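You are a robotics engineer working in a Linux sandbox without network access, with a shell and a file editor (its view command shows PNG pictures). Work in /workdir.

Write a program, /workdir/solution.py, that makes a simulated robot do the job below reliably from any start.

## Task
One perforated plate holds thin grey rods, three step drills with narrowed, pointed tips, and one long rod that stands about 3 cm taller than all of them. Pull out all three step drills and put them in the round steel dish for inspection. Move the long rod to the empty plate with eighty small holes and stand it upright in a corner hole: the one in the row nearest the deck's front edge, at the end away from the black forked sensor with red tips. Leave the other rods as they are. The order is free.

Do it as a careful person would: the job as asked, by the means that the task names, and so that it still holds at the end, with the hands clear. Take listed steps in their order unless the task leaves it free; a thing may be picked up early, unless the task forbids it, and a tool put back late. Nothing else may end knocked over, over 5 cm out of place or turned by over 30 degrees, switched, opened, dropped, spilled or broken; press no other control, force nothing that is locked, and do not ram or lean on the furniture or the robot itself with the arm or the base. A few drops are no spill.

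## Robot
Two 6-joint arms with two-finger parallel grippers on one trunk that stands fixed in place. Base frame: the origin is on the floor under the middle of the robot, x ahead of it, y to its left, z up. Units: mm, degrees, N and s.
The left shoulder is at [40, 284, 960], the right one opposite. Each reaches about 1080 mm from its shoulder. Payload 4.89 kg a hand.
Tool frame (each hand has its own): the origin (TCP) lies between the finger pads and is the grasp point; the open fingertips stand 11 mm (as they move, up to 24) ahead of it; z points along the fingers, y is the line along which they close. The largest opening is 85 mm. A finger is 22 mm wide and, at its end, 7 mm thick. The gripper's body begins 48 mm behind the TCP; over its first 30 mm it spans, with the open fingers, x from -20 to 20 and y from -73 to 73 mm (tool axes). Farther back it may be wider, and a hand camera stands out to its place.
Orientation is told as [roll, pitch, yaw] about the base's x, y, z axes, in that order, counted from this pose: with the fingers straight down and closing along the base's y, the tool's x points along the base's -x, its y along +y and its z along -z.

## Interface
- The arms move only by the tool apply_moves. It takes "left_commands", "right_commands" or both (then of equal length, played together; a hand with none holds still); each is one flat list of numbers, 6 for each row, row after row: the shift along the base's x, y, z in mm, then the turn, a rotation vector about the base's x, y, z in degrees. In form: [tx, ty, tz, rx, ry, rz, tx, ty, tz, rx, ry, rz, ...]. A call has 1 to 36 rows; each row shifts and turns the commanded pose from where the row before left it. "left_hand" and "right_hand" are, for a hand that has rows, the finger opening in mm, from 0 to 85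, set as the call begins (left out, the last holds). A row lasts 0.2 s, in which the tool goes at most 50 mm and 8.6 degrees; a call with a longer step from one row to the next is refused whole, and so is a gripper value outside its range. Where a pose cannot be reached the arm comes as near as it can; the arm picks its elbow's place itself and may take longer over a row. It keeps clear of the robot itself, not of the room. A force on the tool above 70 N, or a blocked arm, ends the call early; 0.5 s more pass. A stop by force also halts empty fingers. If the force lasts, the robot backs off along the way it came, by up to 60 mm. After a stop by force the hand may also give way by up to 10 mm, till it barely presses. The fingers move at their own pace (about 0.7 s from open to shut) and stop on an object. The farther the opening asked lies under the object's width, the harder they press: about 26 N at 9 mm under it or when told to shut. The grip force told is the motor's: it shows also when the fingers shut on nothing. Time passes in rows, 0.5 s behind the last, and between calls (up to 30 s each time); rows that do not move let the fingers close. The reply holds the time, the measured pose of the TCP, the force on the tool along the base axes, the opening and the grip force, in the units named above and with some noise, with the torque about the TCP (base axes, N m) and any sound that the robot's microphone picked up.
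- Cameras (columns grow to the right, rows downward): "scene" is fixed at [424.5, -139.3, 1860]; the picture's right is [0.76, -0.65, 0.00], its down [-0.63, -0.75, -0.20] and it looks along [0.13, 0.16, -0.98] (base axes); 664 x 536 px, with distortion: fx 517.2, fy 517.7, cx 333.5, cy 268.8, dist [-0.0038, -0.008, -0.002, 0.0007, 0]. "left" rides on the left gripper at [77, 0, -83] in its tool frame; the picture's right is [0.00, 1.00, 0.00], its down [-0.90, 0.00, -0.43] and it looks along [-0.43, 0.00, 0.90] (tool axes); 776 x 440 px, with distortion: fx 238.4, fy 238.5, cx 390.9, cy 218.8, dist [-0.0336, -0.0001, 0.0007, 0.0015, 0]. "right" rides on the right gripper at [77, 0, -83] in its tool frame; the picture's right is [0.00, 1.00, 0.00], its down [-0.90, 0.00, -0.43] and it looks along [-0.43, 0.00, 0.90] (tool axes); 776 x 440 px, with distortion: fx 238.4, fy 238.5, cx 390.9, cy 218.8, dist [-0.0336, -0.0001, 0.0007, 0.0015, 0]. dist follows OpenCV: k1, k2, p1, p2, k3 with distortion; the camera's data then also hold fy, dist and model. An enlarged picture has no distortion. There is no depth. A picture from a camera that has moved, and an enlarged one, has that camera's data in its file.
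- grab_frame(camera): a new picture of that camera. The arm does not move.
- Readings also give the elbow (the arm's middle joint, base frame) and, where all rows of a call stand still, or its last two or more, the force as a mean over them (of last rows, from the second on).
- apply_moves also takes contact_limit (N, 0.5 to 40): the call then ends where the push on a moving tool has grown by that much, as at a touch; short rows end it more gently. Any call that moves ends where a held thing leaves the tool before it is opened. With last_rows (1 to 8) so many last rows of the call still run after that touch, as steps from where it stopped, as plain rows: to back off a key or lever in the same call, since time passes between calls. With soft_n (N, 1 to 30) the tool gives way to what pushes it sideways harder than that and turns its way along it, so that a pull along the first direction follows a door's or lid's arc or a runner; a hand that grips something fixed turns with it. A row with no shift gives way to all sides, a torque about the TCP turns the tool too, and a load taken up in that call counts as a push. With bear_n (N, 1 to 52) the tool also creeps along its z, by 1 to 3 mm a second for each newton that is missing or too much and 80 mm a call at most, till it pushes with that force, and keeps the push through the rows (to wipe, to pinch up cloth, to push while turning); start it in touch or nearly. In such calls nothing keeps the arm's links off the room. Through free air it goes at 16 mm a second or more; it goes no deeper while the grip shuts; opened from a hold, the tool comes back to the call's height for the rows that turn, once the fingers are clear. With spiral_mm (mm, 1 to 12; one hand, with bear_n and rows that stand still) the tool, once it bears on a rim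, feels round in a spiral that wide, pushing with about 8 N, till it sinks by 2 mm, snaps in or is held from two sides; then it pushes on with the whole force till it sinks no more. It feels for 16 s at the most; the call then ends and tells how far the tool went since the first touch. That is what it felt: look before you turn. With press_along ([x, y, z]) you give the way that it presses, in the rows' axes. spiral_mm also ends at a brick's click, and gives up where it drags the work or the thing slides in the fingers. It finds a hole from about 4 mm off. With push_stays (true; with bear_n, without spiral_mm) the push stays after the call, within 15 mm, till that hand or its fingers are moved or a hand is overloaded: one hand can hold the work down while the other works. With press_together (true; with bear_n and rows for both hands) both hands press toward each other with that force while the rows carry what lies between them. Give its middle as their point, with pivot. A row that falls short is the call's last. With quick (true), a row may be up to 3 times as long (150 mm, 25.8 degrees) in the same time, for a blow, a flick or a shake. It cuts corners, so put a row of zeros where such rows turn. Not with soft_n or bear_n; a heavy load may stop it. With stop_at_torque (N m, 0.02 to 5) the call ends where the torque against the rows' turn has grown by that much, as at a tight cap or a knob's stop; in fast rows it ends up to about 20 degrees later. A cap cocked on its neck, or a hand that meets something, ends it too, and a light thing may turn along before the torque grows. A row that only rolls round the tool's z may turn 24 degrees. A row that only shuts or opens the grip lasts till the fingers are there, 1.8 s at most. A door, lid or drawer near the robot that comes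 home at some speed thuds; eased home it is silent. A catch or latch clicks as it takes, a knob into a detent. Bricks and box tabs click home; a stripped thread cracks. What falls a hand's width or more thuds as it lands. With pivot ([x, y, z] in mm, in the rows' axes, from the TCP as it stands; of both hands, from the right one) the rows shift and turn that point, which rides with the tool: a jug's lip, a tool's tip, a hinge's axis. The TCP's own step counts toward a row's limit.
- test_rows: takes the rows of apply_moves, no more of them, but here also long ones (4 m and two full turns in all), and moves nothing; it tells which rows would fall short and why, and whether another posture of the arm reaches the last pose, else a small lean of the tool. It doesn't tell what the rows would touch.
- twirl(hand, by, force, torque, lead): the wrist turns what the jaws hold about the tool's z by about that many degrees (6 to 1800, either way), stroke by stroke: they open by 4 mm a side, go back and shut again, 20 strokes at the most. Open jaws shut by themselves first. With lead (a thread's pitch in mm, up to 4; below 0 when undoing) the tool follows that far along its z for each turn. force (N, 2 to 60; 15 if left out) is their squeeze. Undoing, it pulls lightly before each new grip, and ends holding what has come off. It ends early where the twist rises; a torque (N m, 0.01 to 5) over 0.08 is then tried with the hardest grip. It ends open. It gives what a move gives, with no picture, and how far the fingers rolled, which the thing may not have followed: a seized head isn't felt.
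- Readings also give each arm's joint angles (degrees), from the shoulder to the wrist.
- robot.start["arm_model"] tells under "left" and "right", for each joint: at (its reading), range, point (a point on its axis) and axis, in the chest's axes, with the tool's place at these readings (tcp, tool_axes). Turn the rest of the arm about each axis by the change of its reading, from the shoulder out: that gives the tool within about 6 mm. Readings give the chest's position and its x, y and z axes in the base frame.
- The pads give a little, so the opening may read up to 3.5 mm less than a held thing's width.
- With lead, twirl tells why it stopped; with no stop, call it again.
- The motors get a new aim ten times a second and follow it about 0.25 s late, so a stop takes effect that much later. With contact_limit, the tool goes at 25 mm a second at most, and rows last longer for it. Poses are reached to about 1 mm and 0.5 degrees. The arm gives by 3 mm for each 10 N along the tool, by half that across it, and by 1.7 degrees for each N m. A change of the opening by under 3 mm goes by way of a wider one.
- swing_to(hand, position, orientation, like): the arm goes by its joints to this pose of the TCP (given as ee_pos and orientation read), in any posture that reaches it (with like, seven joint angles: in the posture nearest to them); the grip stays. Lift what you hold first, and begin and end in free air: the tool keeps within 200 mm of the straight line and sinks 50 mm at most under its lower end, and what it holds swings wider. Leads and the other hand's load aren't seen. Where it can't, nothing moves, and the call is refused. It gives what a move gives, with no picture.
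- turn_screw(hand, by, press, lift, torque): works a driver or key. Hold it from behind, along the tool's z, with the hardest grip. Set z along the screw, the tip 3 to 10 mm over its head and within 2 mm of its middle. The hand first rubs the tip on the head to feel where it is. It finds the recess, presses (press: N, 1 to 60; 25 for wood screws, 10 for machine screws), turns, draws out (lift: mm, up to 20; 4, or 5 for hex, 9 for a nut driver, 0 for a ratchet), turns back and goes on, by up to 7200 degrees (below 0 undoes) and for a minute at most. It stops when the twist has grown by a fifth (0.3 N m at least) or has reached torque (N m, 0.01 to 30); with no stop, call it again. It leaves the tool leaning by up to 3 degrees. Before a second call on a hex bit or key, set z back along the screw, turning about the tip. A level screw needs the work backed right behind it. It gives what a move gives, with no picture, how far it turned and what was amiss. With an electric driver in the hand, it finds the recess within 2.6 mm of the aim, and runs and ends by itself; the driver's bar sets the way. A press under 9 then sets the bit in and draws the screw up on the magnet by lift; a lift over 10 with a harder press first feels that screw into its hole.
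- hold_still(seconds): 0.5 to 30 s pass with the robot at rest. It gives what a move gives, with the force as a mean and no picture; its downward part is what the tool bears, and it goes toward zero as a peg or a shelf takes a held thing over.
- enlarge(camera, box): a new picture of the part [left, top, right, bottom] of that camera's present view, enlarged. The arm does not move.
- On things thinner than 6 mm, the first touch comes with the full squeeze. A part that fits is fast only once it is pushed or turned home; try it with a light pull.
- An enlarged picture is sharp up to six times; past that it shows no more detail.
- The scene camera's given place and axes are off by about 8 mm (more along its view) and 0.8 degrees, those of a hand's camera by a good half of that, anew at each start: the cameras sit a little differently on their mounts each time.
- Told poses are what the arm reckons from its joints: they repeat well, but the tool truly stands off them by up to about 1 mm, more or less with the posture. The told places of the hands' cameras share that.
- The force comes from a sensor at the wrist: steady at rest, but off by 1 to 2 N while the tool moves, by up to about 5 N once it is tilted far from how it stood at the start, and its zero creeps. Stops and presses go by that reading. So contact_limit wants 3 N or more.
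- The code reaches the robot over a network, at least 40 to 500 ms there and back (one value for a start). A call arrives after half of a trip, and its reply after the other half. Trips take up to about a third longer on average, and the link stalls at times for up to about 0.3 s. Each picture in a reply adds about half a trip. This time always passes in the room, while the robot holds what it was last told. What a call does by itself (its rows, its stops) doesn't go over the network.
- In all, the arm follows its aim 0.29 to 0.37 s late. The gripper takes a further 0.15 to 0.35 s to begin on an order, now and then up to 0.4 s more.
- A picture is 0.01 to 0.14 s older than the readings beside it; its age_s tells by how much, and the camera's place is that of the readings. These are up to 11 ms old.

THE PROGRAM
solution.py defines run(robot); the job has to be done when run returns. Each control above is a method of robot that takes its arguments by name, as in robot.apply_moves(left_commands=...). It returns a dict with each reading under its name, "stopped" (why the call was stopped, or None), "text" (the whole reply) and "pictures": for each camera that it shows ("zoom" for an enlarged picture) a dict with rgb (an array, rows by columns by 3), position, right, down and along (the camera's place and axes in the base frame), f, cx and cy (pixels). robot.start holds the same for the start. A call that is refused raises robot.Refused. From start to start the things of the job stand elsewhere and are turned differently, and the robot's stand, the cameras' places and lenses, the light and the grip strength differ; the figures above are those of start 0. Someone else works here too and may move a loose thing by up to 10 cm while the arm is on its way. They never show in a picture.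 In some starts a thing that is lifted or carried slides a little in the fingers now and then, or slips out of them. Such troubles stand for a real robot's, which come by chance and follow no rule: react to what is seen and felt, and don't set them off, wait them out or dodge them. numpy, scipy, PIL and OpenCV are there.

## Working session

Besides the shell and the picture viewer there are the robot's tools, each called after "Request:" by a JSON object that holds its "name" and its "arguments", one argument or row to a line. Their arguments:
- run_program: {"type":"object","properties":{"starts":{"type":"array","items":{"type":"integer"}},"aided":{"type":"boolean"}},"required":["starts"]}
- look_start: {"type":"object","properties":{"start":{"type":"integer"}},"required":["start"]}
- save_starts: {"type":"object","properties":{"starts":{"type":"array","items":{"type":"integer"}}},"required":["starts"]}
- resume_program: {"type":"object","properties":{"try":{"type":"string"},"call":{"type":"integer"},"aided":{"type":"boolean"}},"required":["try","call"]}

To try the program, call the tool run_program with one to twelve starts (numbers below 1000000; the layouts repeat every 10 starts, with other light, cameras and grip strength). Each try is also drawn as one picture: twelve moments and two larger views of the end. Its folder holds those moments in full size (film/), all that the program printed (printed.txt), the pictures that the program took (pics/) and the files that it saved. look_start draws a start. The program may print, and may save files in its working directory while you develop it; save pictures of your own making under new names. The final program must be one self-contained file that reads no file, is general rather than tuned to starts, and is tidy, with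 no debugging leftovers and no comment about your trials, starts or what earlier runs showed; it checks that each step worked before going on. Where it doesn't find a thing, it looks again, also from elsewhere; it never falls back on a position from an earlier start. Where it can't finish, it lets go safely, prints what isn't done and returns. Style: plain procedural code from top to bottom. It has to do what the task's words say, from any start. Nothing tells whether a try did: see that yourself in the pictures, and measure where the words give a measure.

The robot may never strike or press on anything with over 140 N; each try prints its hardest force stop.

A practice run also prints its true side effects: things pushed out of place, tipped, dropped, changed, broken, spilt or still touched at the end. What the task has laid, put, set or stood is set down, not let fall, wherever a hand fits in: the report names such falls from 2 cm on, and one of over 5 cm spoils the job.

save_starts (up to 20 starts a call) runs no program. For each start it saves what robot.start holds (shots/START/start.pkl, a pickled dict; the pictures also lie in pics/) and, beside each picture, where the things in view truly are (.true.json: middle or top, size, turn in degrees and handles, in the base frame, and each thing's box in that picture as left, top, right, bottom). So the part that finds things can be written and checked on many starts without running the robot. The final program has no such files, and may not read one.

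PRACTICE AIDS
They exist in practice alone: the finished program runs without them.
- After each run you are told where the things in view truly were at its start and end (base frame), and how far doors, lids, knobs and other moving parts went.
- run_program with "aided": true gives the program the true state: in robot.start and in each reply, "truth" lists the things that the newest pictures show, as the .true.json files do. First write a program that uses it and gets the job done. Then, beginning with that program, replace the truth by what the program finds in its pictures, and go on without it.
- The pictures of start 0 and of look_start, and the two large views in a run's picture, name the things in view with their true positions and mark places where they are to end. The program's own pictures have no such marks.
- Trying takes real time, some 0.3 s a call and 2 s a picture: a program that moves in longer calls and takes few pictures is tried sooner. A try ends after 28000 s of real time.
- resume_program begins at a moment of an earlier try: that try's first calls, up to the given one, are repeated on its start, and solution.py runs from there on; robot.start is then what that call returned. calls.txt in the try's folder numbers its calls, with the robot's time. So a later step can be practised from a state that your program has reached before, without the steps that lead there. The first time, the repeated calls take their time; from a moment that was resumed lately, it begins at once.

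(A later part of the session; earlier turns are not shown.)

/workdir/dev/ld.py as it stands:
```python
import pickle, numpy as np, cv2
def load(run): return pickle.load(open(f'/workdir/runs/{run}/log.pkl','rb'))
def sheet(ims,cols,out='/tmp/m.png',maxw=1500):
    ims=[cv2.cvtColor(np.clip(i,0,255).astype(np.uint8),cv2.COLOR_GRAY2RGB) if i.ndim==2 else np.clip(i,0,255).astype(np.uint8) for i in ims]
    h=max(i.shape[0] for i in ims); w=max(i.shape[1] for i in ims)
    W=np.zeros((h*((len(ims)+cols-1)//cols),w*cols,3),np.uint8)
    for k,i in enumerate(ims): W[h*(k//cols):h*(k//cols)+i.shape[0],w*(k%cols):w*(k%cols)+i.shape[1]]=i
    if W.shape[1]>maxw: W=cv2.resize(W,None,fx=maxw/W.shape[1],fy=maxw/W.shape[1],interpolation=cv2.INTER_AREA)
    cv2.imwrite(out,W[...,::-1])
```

Request:
{"name": "run_program", "arguments": {
  "starts": [200,201,202,203,204,205,206,207,208,209]
}}

```text
start 200: the program ran to its end; ended at 268 s after 119 calls; force stops 0; side effects: none; picture: runs/013_start200/film.png
truly, at the start (base frame, mm): step drill middle [958.0, -79.0, 906.0], turned 10.0 degrees; weighing dish middle [420.0, -121.0, 820.0], turned 38.0 degrees; step drill middle [959.0, -10.0, 906.0], turned -90.0 degrees; step drill middle [958.0, -27.0, 906.0], turned -40.0 degrees; long carbide rod middle [958.0, -44.0, 924.0], turned -90.0 degrees; plate D row 1 hole 10 top [614.0, -72.0, 865.0], turned -89.0 degrees; green start button middle [536.0, -385.0, 850.0], slid to -0.0 (shut 0.0, open 4.0); black stop button middle [536.0, -435.0, 850.0], slid to -0.0 (shut 0.0, open 4.0); blue count clear button middle [536.0, -485.0, 850.0], slid to -0.0 (shut 0.0, open 4.0); console emergency stop middle [519.0, -600.0, 935.0], slid to 0.0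 (shut 0.0, open 8.0); cell light switch middle [531.0, -556.0, 852.0], turned to 90.0 degrees (shut 0.0, open 90.0); eighty-hole perforated plate middle [674.0, 6.0, 876.0], turned -89.0 degrees; thin carbide rod middle [836.0, -76.0, 907.0], turned -117.0 degrees; thin carbide rod middle [836.0, -59.0, 907.0], turned -154.0 degrees; main switch middle [531.0, -631.0, 852.0], turned to 90.0 degrees (shut 0.0, open 90.0); thin carbide rod middle [836.0, -42.0, 907.0], turned 169.0 degrees
truly, at the end (base frame, mm): step drill middle [418.0, -116.0, 822.0], turned -88.0 degrees; weighing dish middle [420.0, -126.0, 820.0], turned 39.0 degrees; step drill middle [419.0, -126.0, 817.0], turned 89.0 degrees; step drill middle [417.0, -136.0, 821.0], turned -129.0 degrees; long carbide rod middle [614.0, -72.0, 924.0], turned -80.0 degrees; plate D row 1 hole 10 top [614.0, -72.0, 865.0], turned -89.0 degrees; console emergency stop middle [519.0, -600.0, 935.0], slid to 0.0 (shut 0.0, open 8.0); eighty-hole perforated plate middle [674.0, 6.0, 876.0], turned -89.0 degrees; green start button middle [536.0, -385.0, 850.0], slid to -0.0 (shut 0.0, open 4.0); cell light switch middle [531.0, -556.0, 852.0], turned to 90.0 degrees (shut 0.0, open 90.0); blue count clear button middle [536.0, -485.0, 850.0], slid to -0.0 (shut 0.0, open 4.0); black stop button middle [536.0, -435.0, 850.0], slid to -0.0 (shut 0.0, open 4.0); thin carbide rod middle [836.0, -76.0, 907.0], turned -117.0 degrees; thin carbide rod middle [836.0, -59.0, 907.0], turned -154.0 degrees; thin carbide rod middle [836.0, -42.0, 907.0], turned 169.0 degrees; thin carbide rod middle [837.0, -25.0, 907.0], turned 132.0 degrees
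truly, parts that move: green start button slides from 0 (shut) to 4 (open) mm: -0 at the start, -0 to -0 on the way, -0 at the end; black stop button slides from 0 (shut) to 4 (open) mm: -0 at the start, -0 to -0 on the way, -0 at the end; blue count clear button slides from 0 (shut) to 4 (open) mm: -0 at the start, -0 to -0 on the way, -0 at the end; console emergency stop slides from 0 (shut) to 8 (open) mm: 0 at the start, 0 to 0 on the way, 0 at the end; cell light switch turns from 0 (shut) to 90 (open) degrees: 90 at the start, 90 to 90 on the way, 90 at the end; main switch turns from 0 (shut) to 90 (open) degrees: 90 at the start, 90 to 90 on the way, 90 at the end; jaws drawer slides from 0 (shut) to 420 (open) mm: 0 at the start, 0 to 0 on the way, 0 at the end
Done: the three step drills lie in the dish and the long rod stands in its hole.

start 201: the program ran to its end; ended at 248 s after 120 calls; force stops 0; side effects: none; picture: runs/013_start201/film.png
truly, at the start (base frame, mm): step drill middle [958.0, -129.0, 906.0], turned 10.0 degrees; weighing dish middle [419.0, -154.0, 820.0], turned 147.0 degrees; step drill middle [959.0, -60.0, 906.0], turned -90.0 degrees; step drill middle [958.0, -77.0, 906.0], turned -40.0 degrees; long carbide rod middle [958.0, -94.0, 924.0], turned -90.0 degrees; plate D row 1 hole 10 top [614.0, -122.0, 865.0], turned -89.0 degrees; green start button middle [536.0, -435.0, 850.0], slid to -0.0 (shut 0.0, open 4.0); black stop button middle [536.0, -485.0, 850.0], slid to -0.0 (shut 0.0, open 4.0); eighty-hole perforated plate middle [674.0, -44.0, 876.0], turned -89.0 degrees; thin carbide rod middle [836.0, -126.0, 907.0], turned -117.0 degrees; thin carbide rod middle [836.0, -109.0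, 907.0], turned -154.0 degrees; blue count clear button middle [536.0, -535.0, 850.0], slid to -0.0 (shut 0.0, open 4.0); thin carbide rod middle [836.0, -92.0, 907.0], turned 169.0 degrees; thin carbide rod middle [838.0, 28.0, 907.0], turned -90.0 degrees; thin carbide rod middle [837.0, -75.0, 907.0], turned 132.0 degrees; thin carbide rod middle [838.0, 11.0, 907.0], turned -53.0 degrees
truly, at the end (base frame, mm): step drill middle [419.0, -147.0, 820.0], turned -91.0 degrees; weighing dish middle [420.0, -156.0, 820.0], turned 148.0 degrees; step drill middle [420.0, -157.0, 816.0], turned 86.0 degrees; step drill middle [419.0, -166.0, 822.0], turned 83.0 degrees; long carbide rod middle [615.0, -122.0, 924.0], turned -80.0 degrees; plate D row 1 hole 10 top [615.0, -123.0, 865.0], turned -89.0 degrees; console emergency stop middle [519.0, -650.0, 935.0], slid to 0.0 (shut 0.0, open 8.0); eighty-hole perforated plate middle [675.0, -44.0, 876.0], turned -89.0 degrees; green start button middle [536.0, -435.0, 850.0], slid to -0.0 (shut 0.0, open 4.0); cell light switch middle [531.0, -606.0, 852.0], turned to 90.0 degrees (shut 0.0, open 90.0); blue count clear button middle [536.0, -535.0, 850.0], slid to -0.0 (shut 0.0, open 4.0); main switch middle [531.0, -681.0, 852.0], turned to 90.0 degrees (shut 0.0, open 90.0); black stop button middle [536.0, -485.0, 850.0], slid to -0.0 (shut 0.0, open 4.0); thin carbide rod middle [836.0, -126.0, 907.0], turned -117.0 degrees; thin carbide rod middle [836.0, -109.0, 907.0], turned -154.0 degrees; thin carbide rod middle [836.0, -92.0, 907.0], turned 169.0 degrees
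truly, parts that move: green start button slides from 0 (shut) to 4 (open) mm: -0 at the start, -0 to -0 on the way, -0 at the end; black stop button slides from 0 (shut) to 4 (open) mm: -0 at the start, -0 to -0 on the way, -0 at the end; blue count clear button slides from 0 (shut) to 4 (open) mm: -0 at the start, -0 to -0 on the way, -0 at the end; console emergency stop slides from 0 (shut) to 8 (open) mm: 0 at the start, 0 to 0 on the way, 0 at the end; cell light switch turns from 0 (shut) to 90 (open) degrees: 90 at the start, 90 to 90 on the way, 90 at the end; main switch turns from 0 (shut) to 90 (open) degrees: 90 at the start, 90 to 90 on the way, 90 at the end; jaws drawer slides from 0 (shut) to 420 (open) mm: 0 at the start, 0 to 0 on the way, 0 at the end; collets drawer slides from 0 (shut) to 420 (open) mm: 0 at the start, 0 to 0 on the way, 0 at the end
Done: the three step drills lie in the dish and the long rod stands in its hole.

start 202: the program ran to its end; ended at 291 s after 119 calls; force stops 0; side effects: none; picture: runs/013_start202/film.png
truly, at the start (base frame, mm): step drill middle [958.0, -29.0, 906.0], turned 10.0 degrees; weighing dish middle [413.0, 189.0, 820.0], turned 85.0 degrees; step drill middle [959.0, 40.0, 906.0], turned -90.0 degrees; step drill middle [958.0, 23.0, 906.0], turned -40.0 degrees; long carbide rod middle [958.0, 6.0, 924.0], turned -90.0 degrees; plate D row 1 hole 10 top [614.0, -22.0, 865.0], turned -89.0 degrees; green start button middle [536.0, -335.0, 850.0], slid to -0.0 (shut 0.0, open 4.0); black stop button middle [536.0, -385.0, 850.0], slid to -0.0 (shut 0.0, open 4.0); eighty-hole perforated plate middle [674.0, 56.0, 876.0], turned -89.0 degrees; blue count clear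 button middle [536.0, -435.0, 850.0], slid to -0.0 (shut 0.0, open 4.0); console emergency stop middle [519.0, -550.0, 935.0], slid to 0.0 (shut 0.0, open 8.0); cell light switch middle [531.0, -506.0, 852.0], turned to 90.0 degrees (shut 0.0, open 90.0); thin carbide rod middle [838.0, 128.0, 907.0], turned -90.0 degrees; thin carbide rod middle [838.0, 111.0, 907.0], turned -53.0 degrees; thin carbide rod middle [838.0, 94.0, 907.0], turned -16.0 degrees; thin carbide rod middle [838.0, 77.0, 907.0], turned 21.0 degrees
truly, at the end (base frame, mm): step drill middle [411.0, 188.0, 827.0], turned 10.0 degrees; weighing dish middle [407.0, 185.0, 820.0], turned 89.0 degrees; step drill middle [407.0, 186.0, 816.0], turned -85.0 degrees; step drill middle [403.0, 175.0, 819.0], turned 100.0 degrees; long carbide rod middle [613.0, -22.0, 924.0], turned -88.0 degrees; plate D row 1 hole 10 top [614.0, -22.0, 865.0], turned -89.0 degrees; console emergency stop middle [519.0, -550.0, 935.0], slid to 0.0 (shut 0.0, open 8.0); eighty-hole perforated plate middle [674.0, 56.0, 876.0], turned -89.0 degrees; cell light switch middle [531.0, -506.0, 852.0], turned to 90.0 degrees (shut 0.0, open 90.0); blue count clear button middle [536.0, -435.0, 850.0], slid to -0.0 (shut 0.0, open 4.0); main switch middle [531.0, -581.0, 852.0], turned to 90.0 degrees (shut 0.0, open 90.0); black stop button middle [536.0, -385.0, 850.0], slid to -0.0 (shut 0.0, open 4.0); jaws drawer middle [452.0, 285.0, 687.0], slid to 0.0 (shut 0.0, open 420.0); green start button middle [536.0, -335.0, 850.0], slid to -0.0 (shut 0.0, open 4.0); thin carbide rod middle [838.0, 128.0, 907.0], turned -90.0 degrees; thin carbide rod middle [838.0, 111.0, 907.0], turned -53.0 degrees
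truly, parts that move: green start button slides from 0 (shut) to 4 (open) mm: -0 at the start, -0 to -0 on the way, -0 at the end; black stop button slides from 0 (shut) to 4 (open) mm: -0 at the start, -0 to -0 on the way, -0 at the end; blue count clear button slides from 0 (shut) to 4 (open) mm: -0 at the start, -0 to -0 on the way, -0 at the end; console emergency stop slides from 0 (shut) to 8 (open) mm: 0 at the start, 0 to 0 on the way, 0 at the end; cell light switch turns from 0 (shut) to 90 (open) degrees: 90 at the start, 90 to 90 on the way, 90 at the end; main switch turns from 0 (shut) to 90 (open) degrees: 90 at the start, 90 to 90 on the way, 90 at the end; jaws drawer slides from 0 (shut) to 420 (open) mm: 0 at the start, 0 to 0 on the way, 0 at the end
Done: the three step drills lie in the dish and the long rod stands in its hole.

start 203: the program ran to its end; ended at 615 s after 305 calls; force stops 0; side effects: none; picture: runs/013_start203/film.png
truly, at the start (base frame, mm): step drill middle [958.0, -79.0, 906.0], turned 10.0 degrees; weighing dish middle [384.0, 21.0, 820.0], turned 70.0 degrees; step drill middle [959.0, -10.0, 906.0], turned -90.0 degrees; step drill middle [958.0, -27.0, 906.0], turned -40.0 degrees; long carbide rod middle [958.0, -44.0, 924.0], turned -90.0 degrees; plate D row 1 hole 10 top [614.0, -72.0, 865.0], turned -89.0 degrees; green start button middle [536.0, -385.0, 850.0], slid to -0.0 (shut 0.0, open 4.0); black stop button middle [536.0, -435.0, 850.0], slid to -0.0 (shut 0.0, open 4.0); console emergency stop middle [519.0, -600.0, 935.0], slid to 0.0 (shut 0.0, open 8.0); blue count clear button middle [536.0, -485.0, 850.0], slid to -0.0 (shut 0.0, open 4.0); thin carbide rod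 middle [838.0, 78.0, 907.0], turned -90.0 degrees; eighty-hole perforated plate middle [674.0, 6.0, 876.0], turned -89.0 degrees; thin carbide rod middle [838.0, 61.0, 907.0], turned -53.0 degrees; thin carbide rod middle [856.0, 78.0, 907.0], turned -90.0 degrees; cell light switch middle [531.0, -556.0, 852.0], turned to 90.0 degrees (shut 0.0, open 90.0); thin carbide rod middle [838.0, 44.0, 907.0], turned -16.0 degrees
truly, at the end (base frame, mm): step drill middle [382.0, 29.0, 823.0], turned -92.0 degrees; weighing dish middle [382.0, 19.0, 820.0], turned 71.0 degrees; step drill middle [382.0, 21.0, 816.0], turned 84.0 degrees; step drill middle [382.0, 11.0, 821.0], turned -71.0 degrees; long carbide rod middle [615.0, -73.0, 924.0], turned -81.0 degrees; plate D row 1 hole 10 top [615.0, -73.0, 865.0], turned -89.0 degrees; console emergency stop middle [519.0, -600.0, 935.0], slid to 0.0 (shut 0.0, open 8.0); eighty-hole perforated plate middle [674.0, 6.0, 876.0], turned -89.0 degrees; cell light switch middle [531.0, -556.0, 852.0], turned to 90.0 degrees (shut 0.0, open 90.0); blue count clear button middle [536.0, -485.0, 850.0], slid to -0.0 (shut 0.0, open 4.0); main switch middle [531.0, -631.0, 852.0], turned to 90.0 degrees (shut 0.0, open 90.0); black stop button middle [536.0, -435.0, 850.0], slid to -0.0 (shut 0.0, open 4.0); green start button middle [536.0, -385.0, 850.0], slid to -0.0 (shut 0.0, open 4.0); jaws drawer middle [452.0, 235.0, 687.0], slid to 0.0 (shut 0.0, open 420.0); thin carbide rod middle [837.0, 9.0, 907.0], turned 58.0 degrees; thin carbide rod middle [838.0, 27.0, 907.0], turned 21.0 degrees
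truly, parts that move: green start button slides from 0 (shut) to 4 (open) mm: -0 at the start, -0 to -0 on the way, -0 at the end; black stop button slides from 0 (shut) to 4 (open) mm: -0 at the start, -0 to -0 on the way, -0 at the end; console emergency stop slides from 0 (shut) to 8 (open) mm: 0 at the start, 0 to 0 on the way, 0 at the end; blue count clear button slides from 0 (shut) to 4 (open) mm: -0 at the start, -0 to -0 on the way, -0 at the end; cell light switch turns from 0 (shut) to 90 (open) degrees: 90 at the start, 90 to 90 on the way, 90 at the end; main switch turns from 0 (shut) to 90 (open) degrees: 90 at the start, 90 to 90 on the way, 90 at the end; jaws drawer slides from 0 (shut) to 420 (open) mm: 0 at the start, 0 to 0 on the way, 0 at the end; collets drawer slides from 0 (shut) to 420 (open) mm: 0 at the start, 0 to 0 on the way, 0 at the end
put_in_dish: the step drill did not go into the dish
put_in_dish: the step drill did not go into the dish
put_in_dish: the step drill did not go into the dish
put_in_dish: the step drill did not go into the dish
pick: the fingers did not shut on the step drill
Done: the three step drills lie in the dish and the long rod stands in its hole.

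start 204: the program ran to its end; ended at 312 s after 139 calls; force stops 0; side effects: none; picture: runs/013_start204/film.png
truly, at the start (base frame, mm): step drill middle [958.0, -79.0, 906.0], turned 10.0 degrees; weighing dish middle [311.0, -33.0, 820.0], turned -21.0 degrees; step drill middle [959.0, -10.0, 906.0], turned -90.0 degrees; step drill middle [958.0, -27.0, 906.0], turned -40.0 degrees; long carbide rod middle [958.0, -44.0, 924.0], turned -90.0 degrees; plate D row 1 hole 10 top [614.0, -72.0, 865.0], turned -89.0 degrees; green start button middle [536.0, -385.0, 850.0], slid to -0.0 (shut 0.0, open 4.0); black stop button middle [536.0, -435.0, 850.0], slid to -0.0 (shut 0.0, open 4.0); eighty-hole perforated plate middle [674.0, 6.0, 876.0], turned -89.0 degrees; blue count clear button middle [536.0, -485.0, 850.0], slid to -0.0 (shut 0.0, open 4.0); console emergency stop middle [519.0, -600.0, 935.0], slid to 0.0 (shut 0.0, open 8.0); cell light switch middle [531.0, -556.0, 852.0], turned to 90.0 degrees (shut 0.0, open 90.0); thin carbide rod middle [838.0, 78.0, 907.0], turned -90.0 degrees; thin carbide rod middle [838.0, 61.0, 907.0], turned -53.0 degrees; thin carbide rod middle [838.0, 44.0, 907.0], turned -16.0 degrees; thin carbide rod middle [856.0, 78.0, 907.0], turned -90.0 degrees
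truly, at the end (base frame, mm): step drill middle [311.0, -28.0, 821.0], turned -93.0 degrees; weighing dish middle [311.0, -37.0, 820.0], turned -21.0 degrees; step drill middle [310.0, -37.0, 814.0], turned 114.0 degrees; step drill middle [309.0, -47.0, 818.0], turned -94.0 degrees; long carbide rod middle [614.0, -71.0, 924.0], turned -74.0 degrees; plate D row 1 hole 10 top [614.0, -72.0, 865.0], turned -89.0 degrees; console emergency stop middle [519.0, -600.0, 935.0], slid to 0.0 (shut 0.0, open 8.0); cell light switch middle [531.0, -556.0, 852.0], turned to 90.0 degrees (shut 0.0, open 90.0); blue count clear button middle [536.0, -485.0, 850.0], slid to -0.0 (shut 0.0, open 4.0); main switch middle [531.0, -631.0, 852.0], turned to 90.0 degrees (shut 0.0, open 90.0); black stop button middle [536.0, -435.0, 850.0], slid to -0.0 (shut 0.0, open 4.0); eighty-hole perforated plate middle [674.0, 6.0, 876.0], turned -89.0 degrees; green start button middle [536.0, -385.0, 850.0], slid to -0.0 (shut 0.0, open 4.0)
truly, parts that move: green start button slides from 0 (shut) to 4 (open) mm: -0 at the start, -0 to -0 on the way, -0 at the end; black stop button slides from 0 (shut) to 4 (open) mm: -0 at the start, -0 to -0 on the way, -0 at the end; blue count clear button slides from 0 (shut) to 4 (open) mm: -0 at the start, -0 to -0 on the way, -0 at the end; console emergency stop slides from 0 (shut) to 8 (open) mm: 0 at the start, 0 to 0 on the way, 0 at the end; cell light switch turns from 0 (shut) to 90 (open) degrees: 90 at the start, 90 to 90 on the way, 90 at the end; main switch turns from 0 (shut) to 90 (open) degrees: 90 at the start, 90 to 90 on the way, 90 at the end; jaws drawer slides from 0 (shut) to 420 (open) mm: 0 at the start, 0 to 0 on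 the way, 0 at the end; collets drawer slides from 0 (shut) to 420 (open) mm: 0 at the start, 0 to 0 on the way, 0 at the end
pick: the long rod slipped out of the fingers
Done: the three step drills lie in the dish and the long rod stands in its hole.

start 205: the program ran to its end; ended at 265 s after 120 calls; force stops 0; side effects: none; picture: runs/013_start205/film.png
truly, at the start (base frame, mm): step drill middle [958.0, -129.0, 906.0], turned 10.0 degrees; weighing dish middle [311.0, -28.0, 820.0], turned -73.0 degrees; step drill middle [959.0, -60.0, 906.0], turned -90.0 degrees; step drill middle [958.0, -77.0, 906.0], turned -40.0 degrees; long carbide rod middle [958.0, -94.0, 924.0], turned -90.0 degrees; plate D row 1 hole 10 top [614.0, -122.0, 865.0], turned -89.0 degrees; green start button middle [536.0, -435.0, 850.0], slid to -0.0 (shut 0.0, open 4.0); black stop button middle [536.0, -485.0, 850.0], slid to -0.0 (shut 0.0, open 4.0); eighty-hole perforated plate middle [674.0, -44.0, 876.0], turned -89.0 degrees; blue count clear button middle [536.0, -535.0, 850.0], slid to -0.0 (shut 0.0, open 4.0); console emergency stop middle [519.0, -650.0, 935.0], slid to 0.0 (shut 0.0, open 8.0); thin carbide rod middle [838.0, 28.0, 907.0], turned -90.0 degrees; thin carbide rod middle [836.0, -126.0, 907.0], turned -117.0 degrees; thin carbide rod middle [838.0, 11.0, 907.0], turned -53.0 degrees; cell light switch middle [531.0, -606.0, 852.0], turned to 90.0 degrees (shut 0.0, open 90.0); thin carbide rod middle [836.0, -109.0, 907.0], turned -154.0 degrees
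truly, at the end (base frame, mm): step drill middle [308.0, -22.0, 822.0], turned -84.0 degrees; weighing dish middle [310.0, -32.0, 820.0], turned -72.0 degrees; step drill middle [309.0, -31.0, 815.0], turned 103.0 degrees; step drill middle [308.0, -41.0, 818.0], turned -140.0 degrees; long carbide rod middle [613.0, -123.0, 924.0], turned -80.0 degrees; plate D row 1 hole 10 top [614.0, -122.0, 865.0], turned -89.0 degrees; console emergency stop middle [519.0, -650.0, 935.0], slid to 0.0 (shut 0.0, open 8.0); cell light switch middle [531.0, -606.0, 852.0], turned to 90.0 degrees (shut 0.0, open 90.0); blue count clear button middle [536.0, -535.0, 850.0], slid to -0.0 (shut 0.0, open 4.0); main switch middle [531.0, -681.0, 852.0], turned to 90.0 degrees (shut 0.0, open 90.0); black stop button middle [536.0, -485.0, 850.0], slid to -0.0 (shut 0.0, open 4.0); eighty-hole perforated plate middle [674.0, -44.0, 876.0], turned -89.0 degrees; green start button middle [536.0, -435.0, 850.0], slid to -0.0 (shut 0.0, open 4.0); jaws drawer middle [452.0, 185.0, 687.0], slid to 0.0 (shut 0.0, open 420.0)
truly, parts that move: green start button slides from 0 (shut) to 4 (open) mm: -0 at the start, -0 to -0 on the way, -0 at the end; black stop button slides from 0 (shut) to 4 (open) mm: -0 at the start, -0 to -0 on the way, -0 at the end; blue count clear button slides from 0 (shut) to 4 (open) mm: -0 at the start, -0 to -0 on the way, -0 at the end; console emergency stop slides from 0 (shut) to 8 (open) mm: 0 at the start, 0 to 0 on the way, 0 at the end; cell light switch turns from 0 (shut) to 90 (open) degrees: 90 at the start, 90 to 90 on the way, 90 at the end; main switch turns from 0 (shut) to 90 (open) degrees: 90 at the start, 90 to 90 on the way, 90 at the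 end; jaws drawer slides from 0 (shut) to 420 (open) mm: 0 at the start, 0 to 0 on the way, 0 at the end; collets drawer slides from 0 (shut) to 420 (open) mm: 0 at the start, 0 to 0 on the way, 0 at the end
Done: the three step drills lie in the dish and the long rod stands in its hole.

start 206: the program ran to its end; ended at 268 s after 117 calls; force stops 0; side effects: none; picture: runs/013_start206/film.png
truly, at the start (base frame, mm): step drill middle [958.0, -29.0, 906.0], turned 10.0 degrees; weighing dish middle [348.0, 370.0, 820.0], turned -174.0 degrees; step drill middle [959.0, 40.0, 906.0], turned -90.0 degrees; step drill middle [958.0, 23.0, 906.0], turned -40.0 degrees; long carbide rod middle [958.0, 6.0, 924.0], turned -90.0 degrees; plate D row 1 hole 10 top [614.0, -22.0, 865.0], turned -89.0 degrees; green start button middle [536.0, -335.0, 850.0], slid to -0.0 (shut 0.0, open 4.0); black stop button middle [536.0, -385.0, 850.0], slid to -0.0 (shut 0.0, open 4.0); cranked gripper jaw middle [823.0, 348.0, 806.0], turned -90.0 degrees; thin carbide rod middle [838.0, 128.0, 907.0], turned -90.0 degrees; blue count clear button middle [536.0, -435.0, 850.0], slid to -0.0 (shut 0.0, open 4.0); thin carbide rod middle [856.0, 128.0, 907.0], turned -90.0 degrees; thin carbide rod middle [838.0, 111.0, 907.0], turned -53.0 degrees; console emergency stop middle [519.0, -550.0, 935.0], slid to 0.0 (shut 0.0, open 8.0); eighty-hole perforated plate middle [674.0, 56.0, 876.0], turned -89.0 degrees; cranked gripper jaw middle [865.0, 345.0, 806.0], turned -90.0 degrees
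truly, at the end (base frame, mm): step drill middle [354.0, 362.0, 822.0], turned 73.0 degrees; weighing dish middle [356.0, 371.0, 820.0], turned -172.0 degrees; step drill middle [356.0, 371.0, 815.0], turned 99.0 degrees; step drill middle [363.0, 379.0, 819.0], turned -34.0 degrees; long carbide rod middle [613.0, -22.0, 924.0], turned -80.0 degrees; plate D row 1 hole 10 top [614.0, -22.0, 865.0], turned -89.0 degrees; console emergency stop middle [519.0, -550.0, 935.0], slid to 0.0 (shut 0.0, open 8.0); cell light switch middle [531.0, -506.0, 852.0], turned to 90.0 degrees (shut 0.0, open 90.0); blue count clear button middle [536.0, -435.0, 850.0], slid to -0.0 (shut 0.0, open 4.0); main switch middle [531.0, -581.0, 852.0], turned to 90.0 degrees (shut 0.0, open 90.0); black stop button middle [536.0, -385.0, 850.0], slid to -0.0 (shut 0.0, open 4.0); jaws drawer middle [452.0, 285.0, 687.0], slid to 0.0 (shut 0.0, open 420.0); green start button middle [536.0, -335.0, 850.0], slid to -0.0 (shut 0.0, open 4.0); eighty-hole perforated plate middle [674.0, 56.0, 876.0], turned -89.0 degrees
truly, parts that move: green start button slides from 0 (shut) to 4 (open) mm: -0 at the start, -0 to -0 on the way, -0 at the end; black stop button slides from 0 (shut) to 4 (open) mm: -0 at the start, -0 to -0 on the way, -0 at the end; blue count clear button slides from 0 (shut) to 4 (open) mm: -0 at the start, -0 to -0 on the way, -0 at the end; console emergency stop slides from 0 (shut) to 8 (open) mm: 0 at the start, 0 to 0 on the way, 0 at the end; cell light switch turns from 0 (shut) to 90 (open) degrees: 90 at the start, 90 to 90 on the way, 90 at the end; main switch turns from 0 (shut) to 90 (open) degrees: 90 at the start, 90 to 90 on the way, 90 at the end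; jaws drawer slides from 0 (shut) to 420 (open) mm: 0 at the start, 0 to 0 on the way, 0 at the end
Done: the three step drills lie in the dish and the long rod stands in its hole.

start 207: the program ran to its end; ended at 252 s after 120 calls; force stops 0; side effects: none; picture: runs/013_start207/film.png
truly, at the start (base frame, mm): step drill middle [958.0, -79.0, 906.0], turned 10.0 degrees; weighing dish middle [463.0, 22.0, 820.0], turned 36.0 degrees; step drill middle [959.0, -10.0, 906.0], turned -90.0 degrees; step drill middle [958.0, -27.0, 906.0], turned -40.0 degrees; long carbide rod middle [958.0, -44.0, 924.0], turned -90.0 degrees; plate D row 1 hole 10 top [614.0, -72.0, 865.0], turned -89.0 degrees; green start button middle [536.0, -385.0, 850.0], slid to -0.0 (shut 0.0, open 4.0); black stop button middle [536.0, -435.0, 850.0], slid to -0.0 (shut 0.0, open 4.0); blue count clear button middle [536.0, -485.0, 850.0], slid to -0.0 (shut 0.0, open 4.0); eighty-hole perforated plate middle [674.0, 6.0, 876.0], turned -89.0 degrees; thin carbide rod middle [836.0, -76.0, 907.0], turned -117.0 degrees; console emergency stop middle [519.0, -600.0, 935.0], slid to 0.0 (shut 0.0, open 8.0); thin carbide rod middle [836.0, -59.0, 907.0], turned -154.0 degrees; thin carbide rod middle [836.0, -42.0, 907.0], turned 169.0 degrees; cell light switch middle [531.0, -556.0, 852.0], turned to 90.0 degrees (shut 0.0, open 90.0); thin carbide rod middle [837.0, -25.0, 907.0], turned 132.0 degrees
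truly, at the end (base frame, mm): step drill middle [461.0, 29.0, 821.0], turned -89.0 degrees; weighing dish middle [462.0, 20.0, 820.0], turned 37.0 degrees; step drill middle [462.0, 19.0, 817.0], turned 89.0 degrees; step drill middle [460.0, 10.0, 822.0], turned 101.0 degrees; long carbide rod middle [614.0, -72.0, 924.0], turned -81.0 degrees; plate D row 1 hole 10 top [615.0, -73.0, 865.0], turned -89.0 degrees; eighty-hole perforated plate middle [675.0, 6.0, 876.0], turned -89.0 degrees; console emergency stop middle [519.0, -600.0, 935.0], slid to 0.0 (shut 0.0, open 8.0); cell light switch middle [531.0, -556.0, 852.0], turned to 90.0 degrees (shut 0.0, open 90.0); blue count clear button middle [536.0, -485.0, 850.0], slid to -0.0 (shut 0.0, open 4.0); black stop button middle [536.0, -435.0, 850.0], slid to -0.0 (shut 0.0, open 4.0); thin carbide rod middle [837.0, 9.0, 907.0], turned 58.0 degrees; thin carbide rod middle [838.0, 27.0, 907.0], turned 21.0 degrees; thin carbide rod middle [837.0, -8.0, 907.0], turned 95.0 degrees; thin carbide rod middle [838.0, 44.0, 907.0], turned -16.0 degrees; thin carbide rod middle [837.0, -25.0, 907.0], turned 132.0 degrees
truly, parts that move: green start button slides from 0 (shut) to 4 (open) mm: -0 at the start, -0 to -0 on the way, -0 at the end; black stop button slides from 0 (shut) to 4 (open) mm: -0 at the start, -0 to -0 on the way, -0 at the end; blue count clear button slides from 0 (shut) to 4 (open) mm: -0 at the start, -0 to -0 on the way, -0 at the end; console emergency stop slides from 0 (shut) to 8 (open) mm: 0 at the start, 0 to 0 on the way, 0 at the end; cell light switch turns from 0 (shut) to 90 (open) degrees: 90 at the start, 90 to 90 on the way, 90 at the end; main switch turns from 0 (shut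) to 90 (open) degrees: 90 at the start, 90 to 90 on the way, 90 at the end; jaws drawer slides from 0 (shut) to 420 (open) mm: 0 at the start, 0 to 0 on the way, 0 at the end
Done: the three step drills lie in the dish and the long rod stands in its hole.

start 208: the program ran to its end; ended at 252 s after 120 calls; force stops 0; side effects: none; picture: runs/013_start208/film.png
truly, at the start (base frame, mm): step drill middle [958.0, -128.0, 906.0], turned 10.0 degrees; weighing dish middle [357.0, -157.0, 820.0], turned -70.0 degrees; step drill middle [959.0, -60.0, 906.0], turned -90.0 degrees; step drill middle [958.0, -77.0, 906.0], turned -40.0 degrees; long carbide rod middle [958.0, -94.0, 924.0], turned -90.0 degrees; plate D row 1 hole 10 top [614.0, -122.0, 865.0], turned -89.0 degrees; eighty-hole perforated plate middle [674.0, -44.0, 876.0], turned -89.0 degrees; green start button middle [536.0, -435.0, 850.0], slid to -0.0 (shut 0.0, open 4.0); black stop button middle [536.0, -485.0, 850.0], slid to -0.0 (shut 0.0, open 4.0); thin carbide rod middle [838.0, 28.0, 907.0], turned -90.0 degrees; thin carbide rod middle [838.0, 11.0, 907.0], turned -53.0 degrees; blue count clear button middle [536.0, -535.0, 850.0], slid to -0.0 (shut 0.0, open 4.0); thin carbide rod middle [838.0, -6.0, 907.0], turned -16.0 degrees; thin carbide rod middle [856.0, 28.0, 907.0], turned -90.0 degrees; thin carbide rod middle [838.0, -23.0, 907.0], turned 21.0 degrees; thin carbide rod middle [837.0, -40.0, 907.0], turned 58.0 degrees
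truly, at the end (base frame, mm): step drill middle [357.0, -151.0, 822.0], turned -88.0 degrees; weighing dish middle [358.0, -160.0, 820.0], turned -69.0 degrees; step drill middle [358.0, -160.0, 816.0], turned 87.0 degrees; step drill middle [357.0, -170.0, 822.0], turned -177.0 degrees; long carbide rod middle [614.0, -122.0, 924.0], turned -76.0 degrees; plate D row 1 hole 10 top [614.0, -122.0, 865.0], turned -89.0 degrees; console emergency stop middle [519.0, -650.0, 935.0], slid to 0.0 (shut 0.0, open 8.0); eighty-hole perforated plate middle [674.0, -44.0, 876.0], turned -89.0 degrees; cell light switch middle [532.0, -606.0, 852.0], turned to 90.0 degrees (shut 0.0, open 90.0); green start button middle [536.0, -435.0, 850.0], slid to -0.0 (shut 0.0, open 4.0); blue count clear button middle [536.0, -535.0, 850.0], slid to -0.0 (shut 0.0, open 4.0); main switch middle [532.0, -681.0, 852.0], turned to 90.0 degrees (shut 0.0, open 90.0); black stop button middle [536.0, -485.0, 850.0], slid to -0.0 (shut 0.0, open 4.0)
truly, parts that move: green start button slides from 0 (shut) to 4 (open) mm: -0 at the start, -0 to -0 on the way, -0 at the end; black stop button slides from 0 (shut) to 4 (open) mm: -0 at the start, -0 to -0 on the way, -0 at the end; blue count clear button slides from 0 (shut) to 4 (open) mm: -0 at the start, -0 to -0 on the way, -0 at the end; console emergency stop slides from 0 (shut) to 8 (open) mm: 0 at the start, 0 to 0 on the way, 0 at the end; cell light switch turns from 0 (shut) to 90 (open) degrees: 90 at the start, 90 to 90 on the way, 90 at the end; main switch turns from 0 (shut) to 90 (open) degrees: 90 at the start, 90 to 90 on the way, 90 at the end; jaws drawer slides from 0 (shut) to 420 (open) mm: 0 at the start, 0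 to 0 on the way, 0 at the end; narrow cupboard door turns from 0 (shut) to 100 (open) degrees: 0 at the start, 0 to 0 on the way, 0 at the end
Done: the three step drills lie in the dish and the long rod stands in its hole.

start 209: the program ran to its end; ended at 254 s after 120 calls; force stops 0; side effects: none; picture: runs/013_start209/film.png
truly, at the start (base frame, mm): step drill middle [958.0, -29.0, 906.0], turned 10.0 degrees; weighing dish middle [332.0, 2.0, 820.0], turned -34.0 degrees; step drill middle [959.0, 40.0, 906.0], turned -90.0 degrees; step drill middle [958.0, 23.0, 906.0], turned -40.0 degrees; long carbide rod middle [958.0, 6.0, 924.0], turned -90.0 degrees; plate D row 1 hole 10 top [614.0, -22.0, 865.0], turned -89.0 degrees; eighty-hole perforated plate middle [674.0, 56.0, 876.0], turned -89.0 degrees; green start button middle [536.0, -335.0, 850.0], slid to -0.0 (shut 0.0, open 4.0); thin carbide rod middle [838.0, 128.0, 907.0], turned -90.0 degrees; thin carbide rod middle [838.0, 111.0, 907.0], turned -53.0 degrees; black stop button middle [536.0, -385.0, 850.0], slid to -0.0 (shut 0.0, open 4.0); thin carbide rod middle [838.0, 94.0, 907.0], turned -16.0 degrees; thin carbide rod middle [838.0, 77.0, 907.0], turned 21.0 degrees; thin carbide rod middle [837.0, 59.0, 907.0], turned 58.0 degrees; thin carbide rod middle [856.0, 128.0, 907.0], turned -90.0 degrees; thin carbide rod middle [837.0, 42.0, 907.0], turned 95.0 degrees
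truly, at the end (base frame, mm): step drill middle [329.0, 8.0, 824.0], turned -83.0 degrees; weighing dish middle [331.0, -2.0, 820.0], turned -32.0 degrees; step drill middle [330.0, 0.0, 816.0], turned 98.0 degrees; step drill middle [329.0, -11.0, 818.0], turned -108.0 degrees; long carbide rod middle [613.0, -23.0, 924.0], turned -79.0 degrees; plate D row 1 hole 10 top [614.0, -22.0, 865.0], turned -89.0 degrees; console emergency stop middle [519.0, -550.0, 935.0], slid to 0.0 (shut 0.0, open 8.0); cell light switch middle [531.0, -506.0, 852.0], turned to 90.0 degrees (shut 0.0, open 90.0); blue count clear button middle [536.0, -435.0, 850.0], slid to -0.0 (shut 0.0, open 4.0); main switch middle [531.0, -581.0, 852.0], turned to 90.0 degrees (shut 0.0, open 90.0); eighty-hole perforated plate middle [674.0, 56.0, 876.0], turned -89.0 degrees; black stop button middle [536.0, -385.0, 850.0], slid to -0.0 (shut 0.0, open 4.0); green start button middle [536.0, -335.0, 850.0], slid to -0.0 (shut 0.0, open 4.0)
truly, parts that move: green start button slides from 0 (shut) to 4 (open) mm: -0 at the start, -0 to -0 on the way, -0 at the end; black stop button slides from 0 (shut) to 4 (open) mm: -0 at the start, -0 to -0 on the way, -0 at the end; console emergency stop slides from 0 (shut) to 8 (open) mm: 0 at the start, 0 to 0 on the way, 0 at the end; cell light switch turns from 0 (shut) to 90 (open) degrees: 90 at the start, 90 to 90 on the way, 90 at the end; main switch turns from 0 (shut) to 90 (open) degrees: 90 at the start, 90 to 90 on the way, 90 at the end; blue count clear button slides from 0 (shut) to 4 (open) mm: -0 at the start, -0 to -0 on the way, -0 at the end; jaws drawer slides from 0 (shut) to 420 (open) mm: 0 at the start, 0 to 0 on the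 way, 0 at the end; collets drawer slides from 0 (shut) to 420 (open) mm: 0 at the start, 0 to 0 on the way, 0 at the end
Done: the three step drills lie in the dish and the long rod stands in its hole.
```

View /workdir/runs/013_start203/film.png

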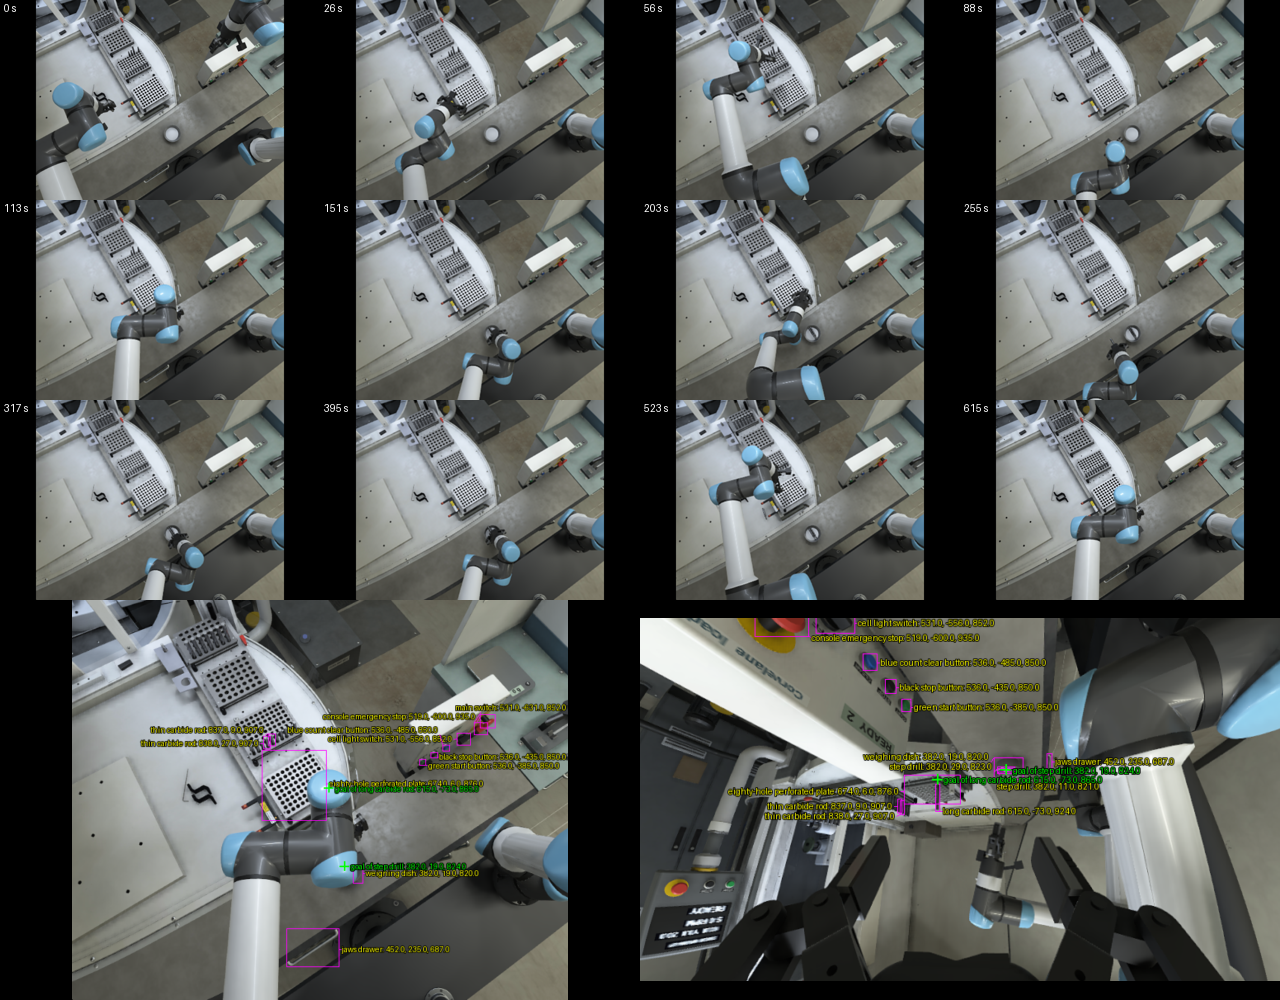

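```bash
cd /workdir/runs/013_start203; ls pics | grep png | tr '\n' ' ' | sed 's/_zoom.png//g'
```

```text
000_left.png 000_right.png 000_scene.png 004 005 009 010 013 014 016 017 018 021 024 027 029 032 035 036 038 039 042 043 056 058 061 069 070 084 086 089 096 097 108 110 121 123 125 137 140 142 163 165 167 188 190 193 213 215 217 243 245 247 249 251 254 256 257 259 261 263 265 267 270 272 274 276 278 280 290 292 294 296 299 301 303 304 306 308 310 312 314 317 319 321 323 325 327 338 340 342 348 349 
```

```bash
cd /workdir/dev; python - <<'E'
from ld import *
ims=[]
for n in (140,142,165,167,215,217):
    im=cv2.imread(f'/workdir/runs/013_start203/pics/{n}_zoom.png')[...,::-1]; s=min(480/im.shape[1],400/im.shape[0]); ims.append(cv2.resize(im,None,fx=s,fy=s,interpolation=cv2.INTER_AREA))
sheet(ims[::2]+ims[1::2],3)
E
```

```text
(no output)
```

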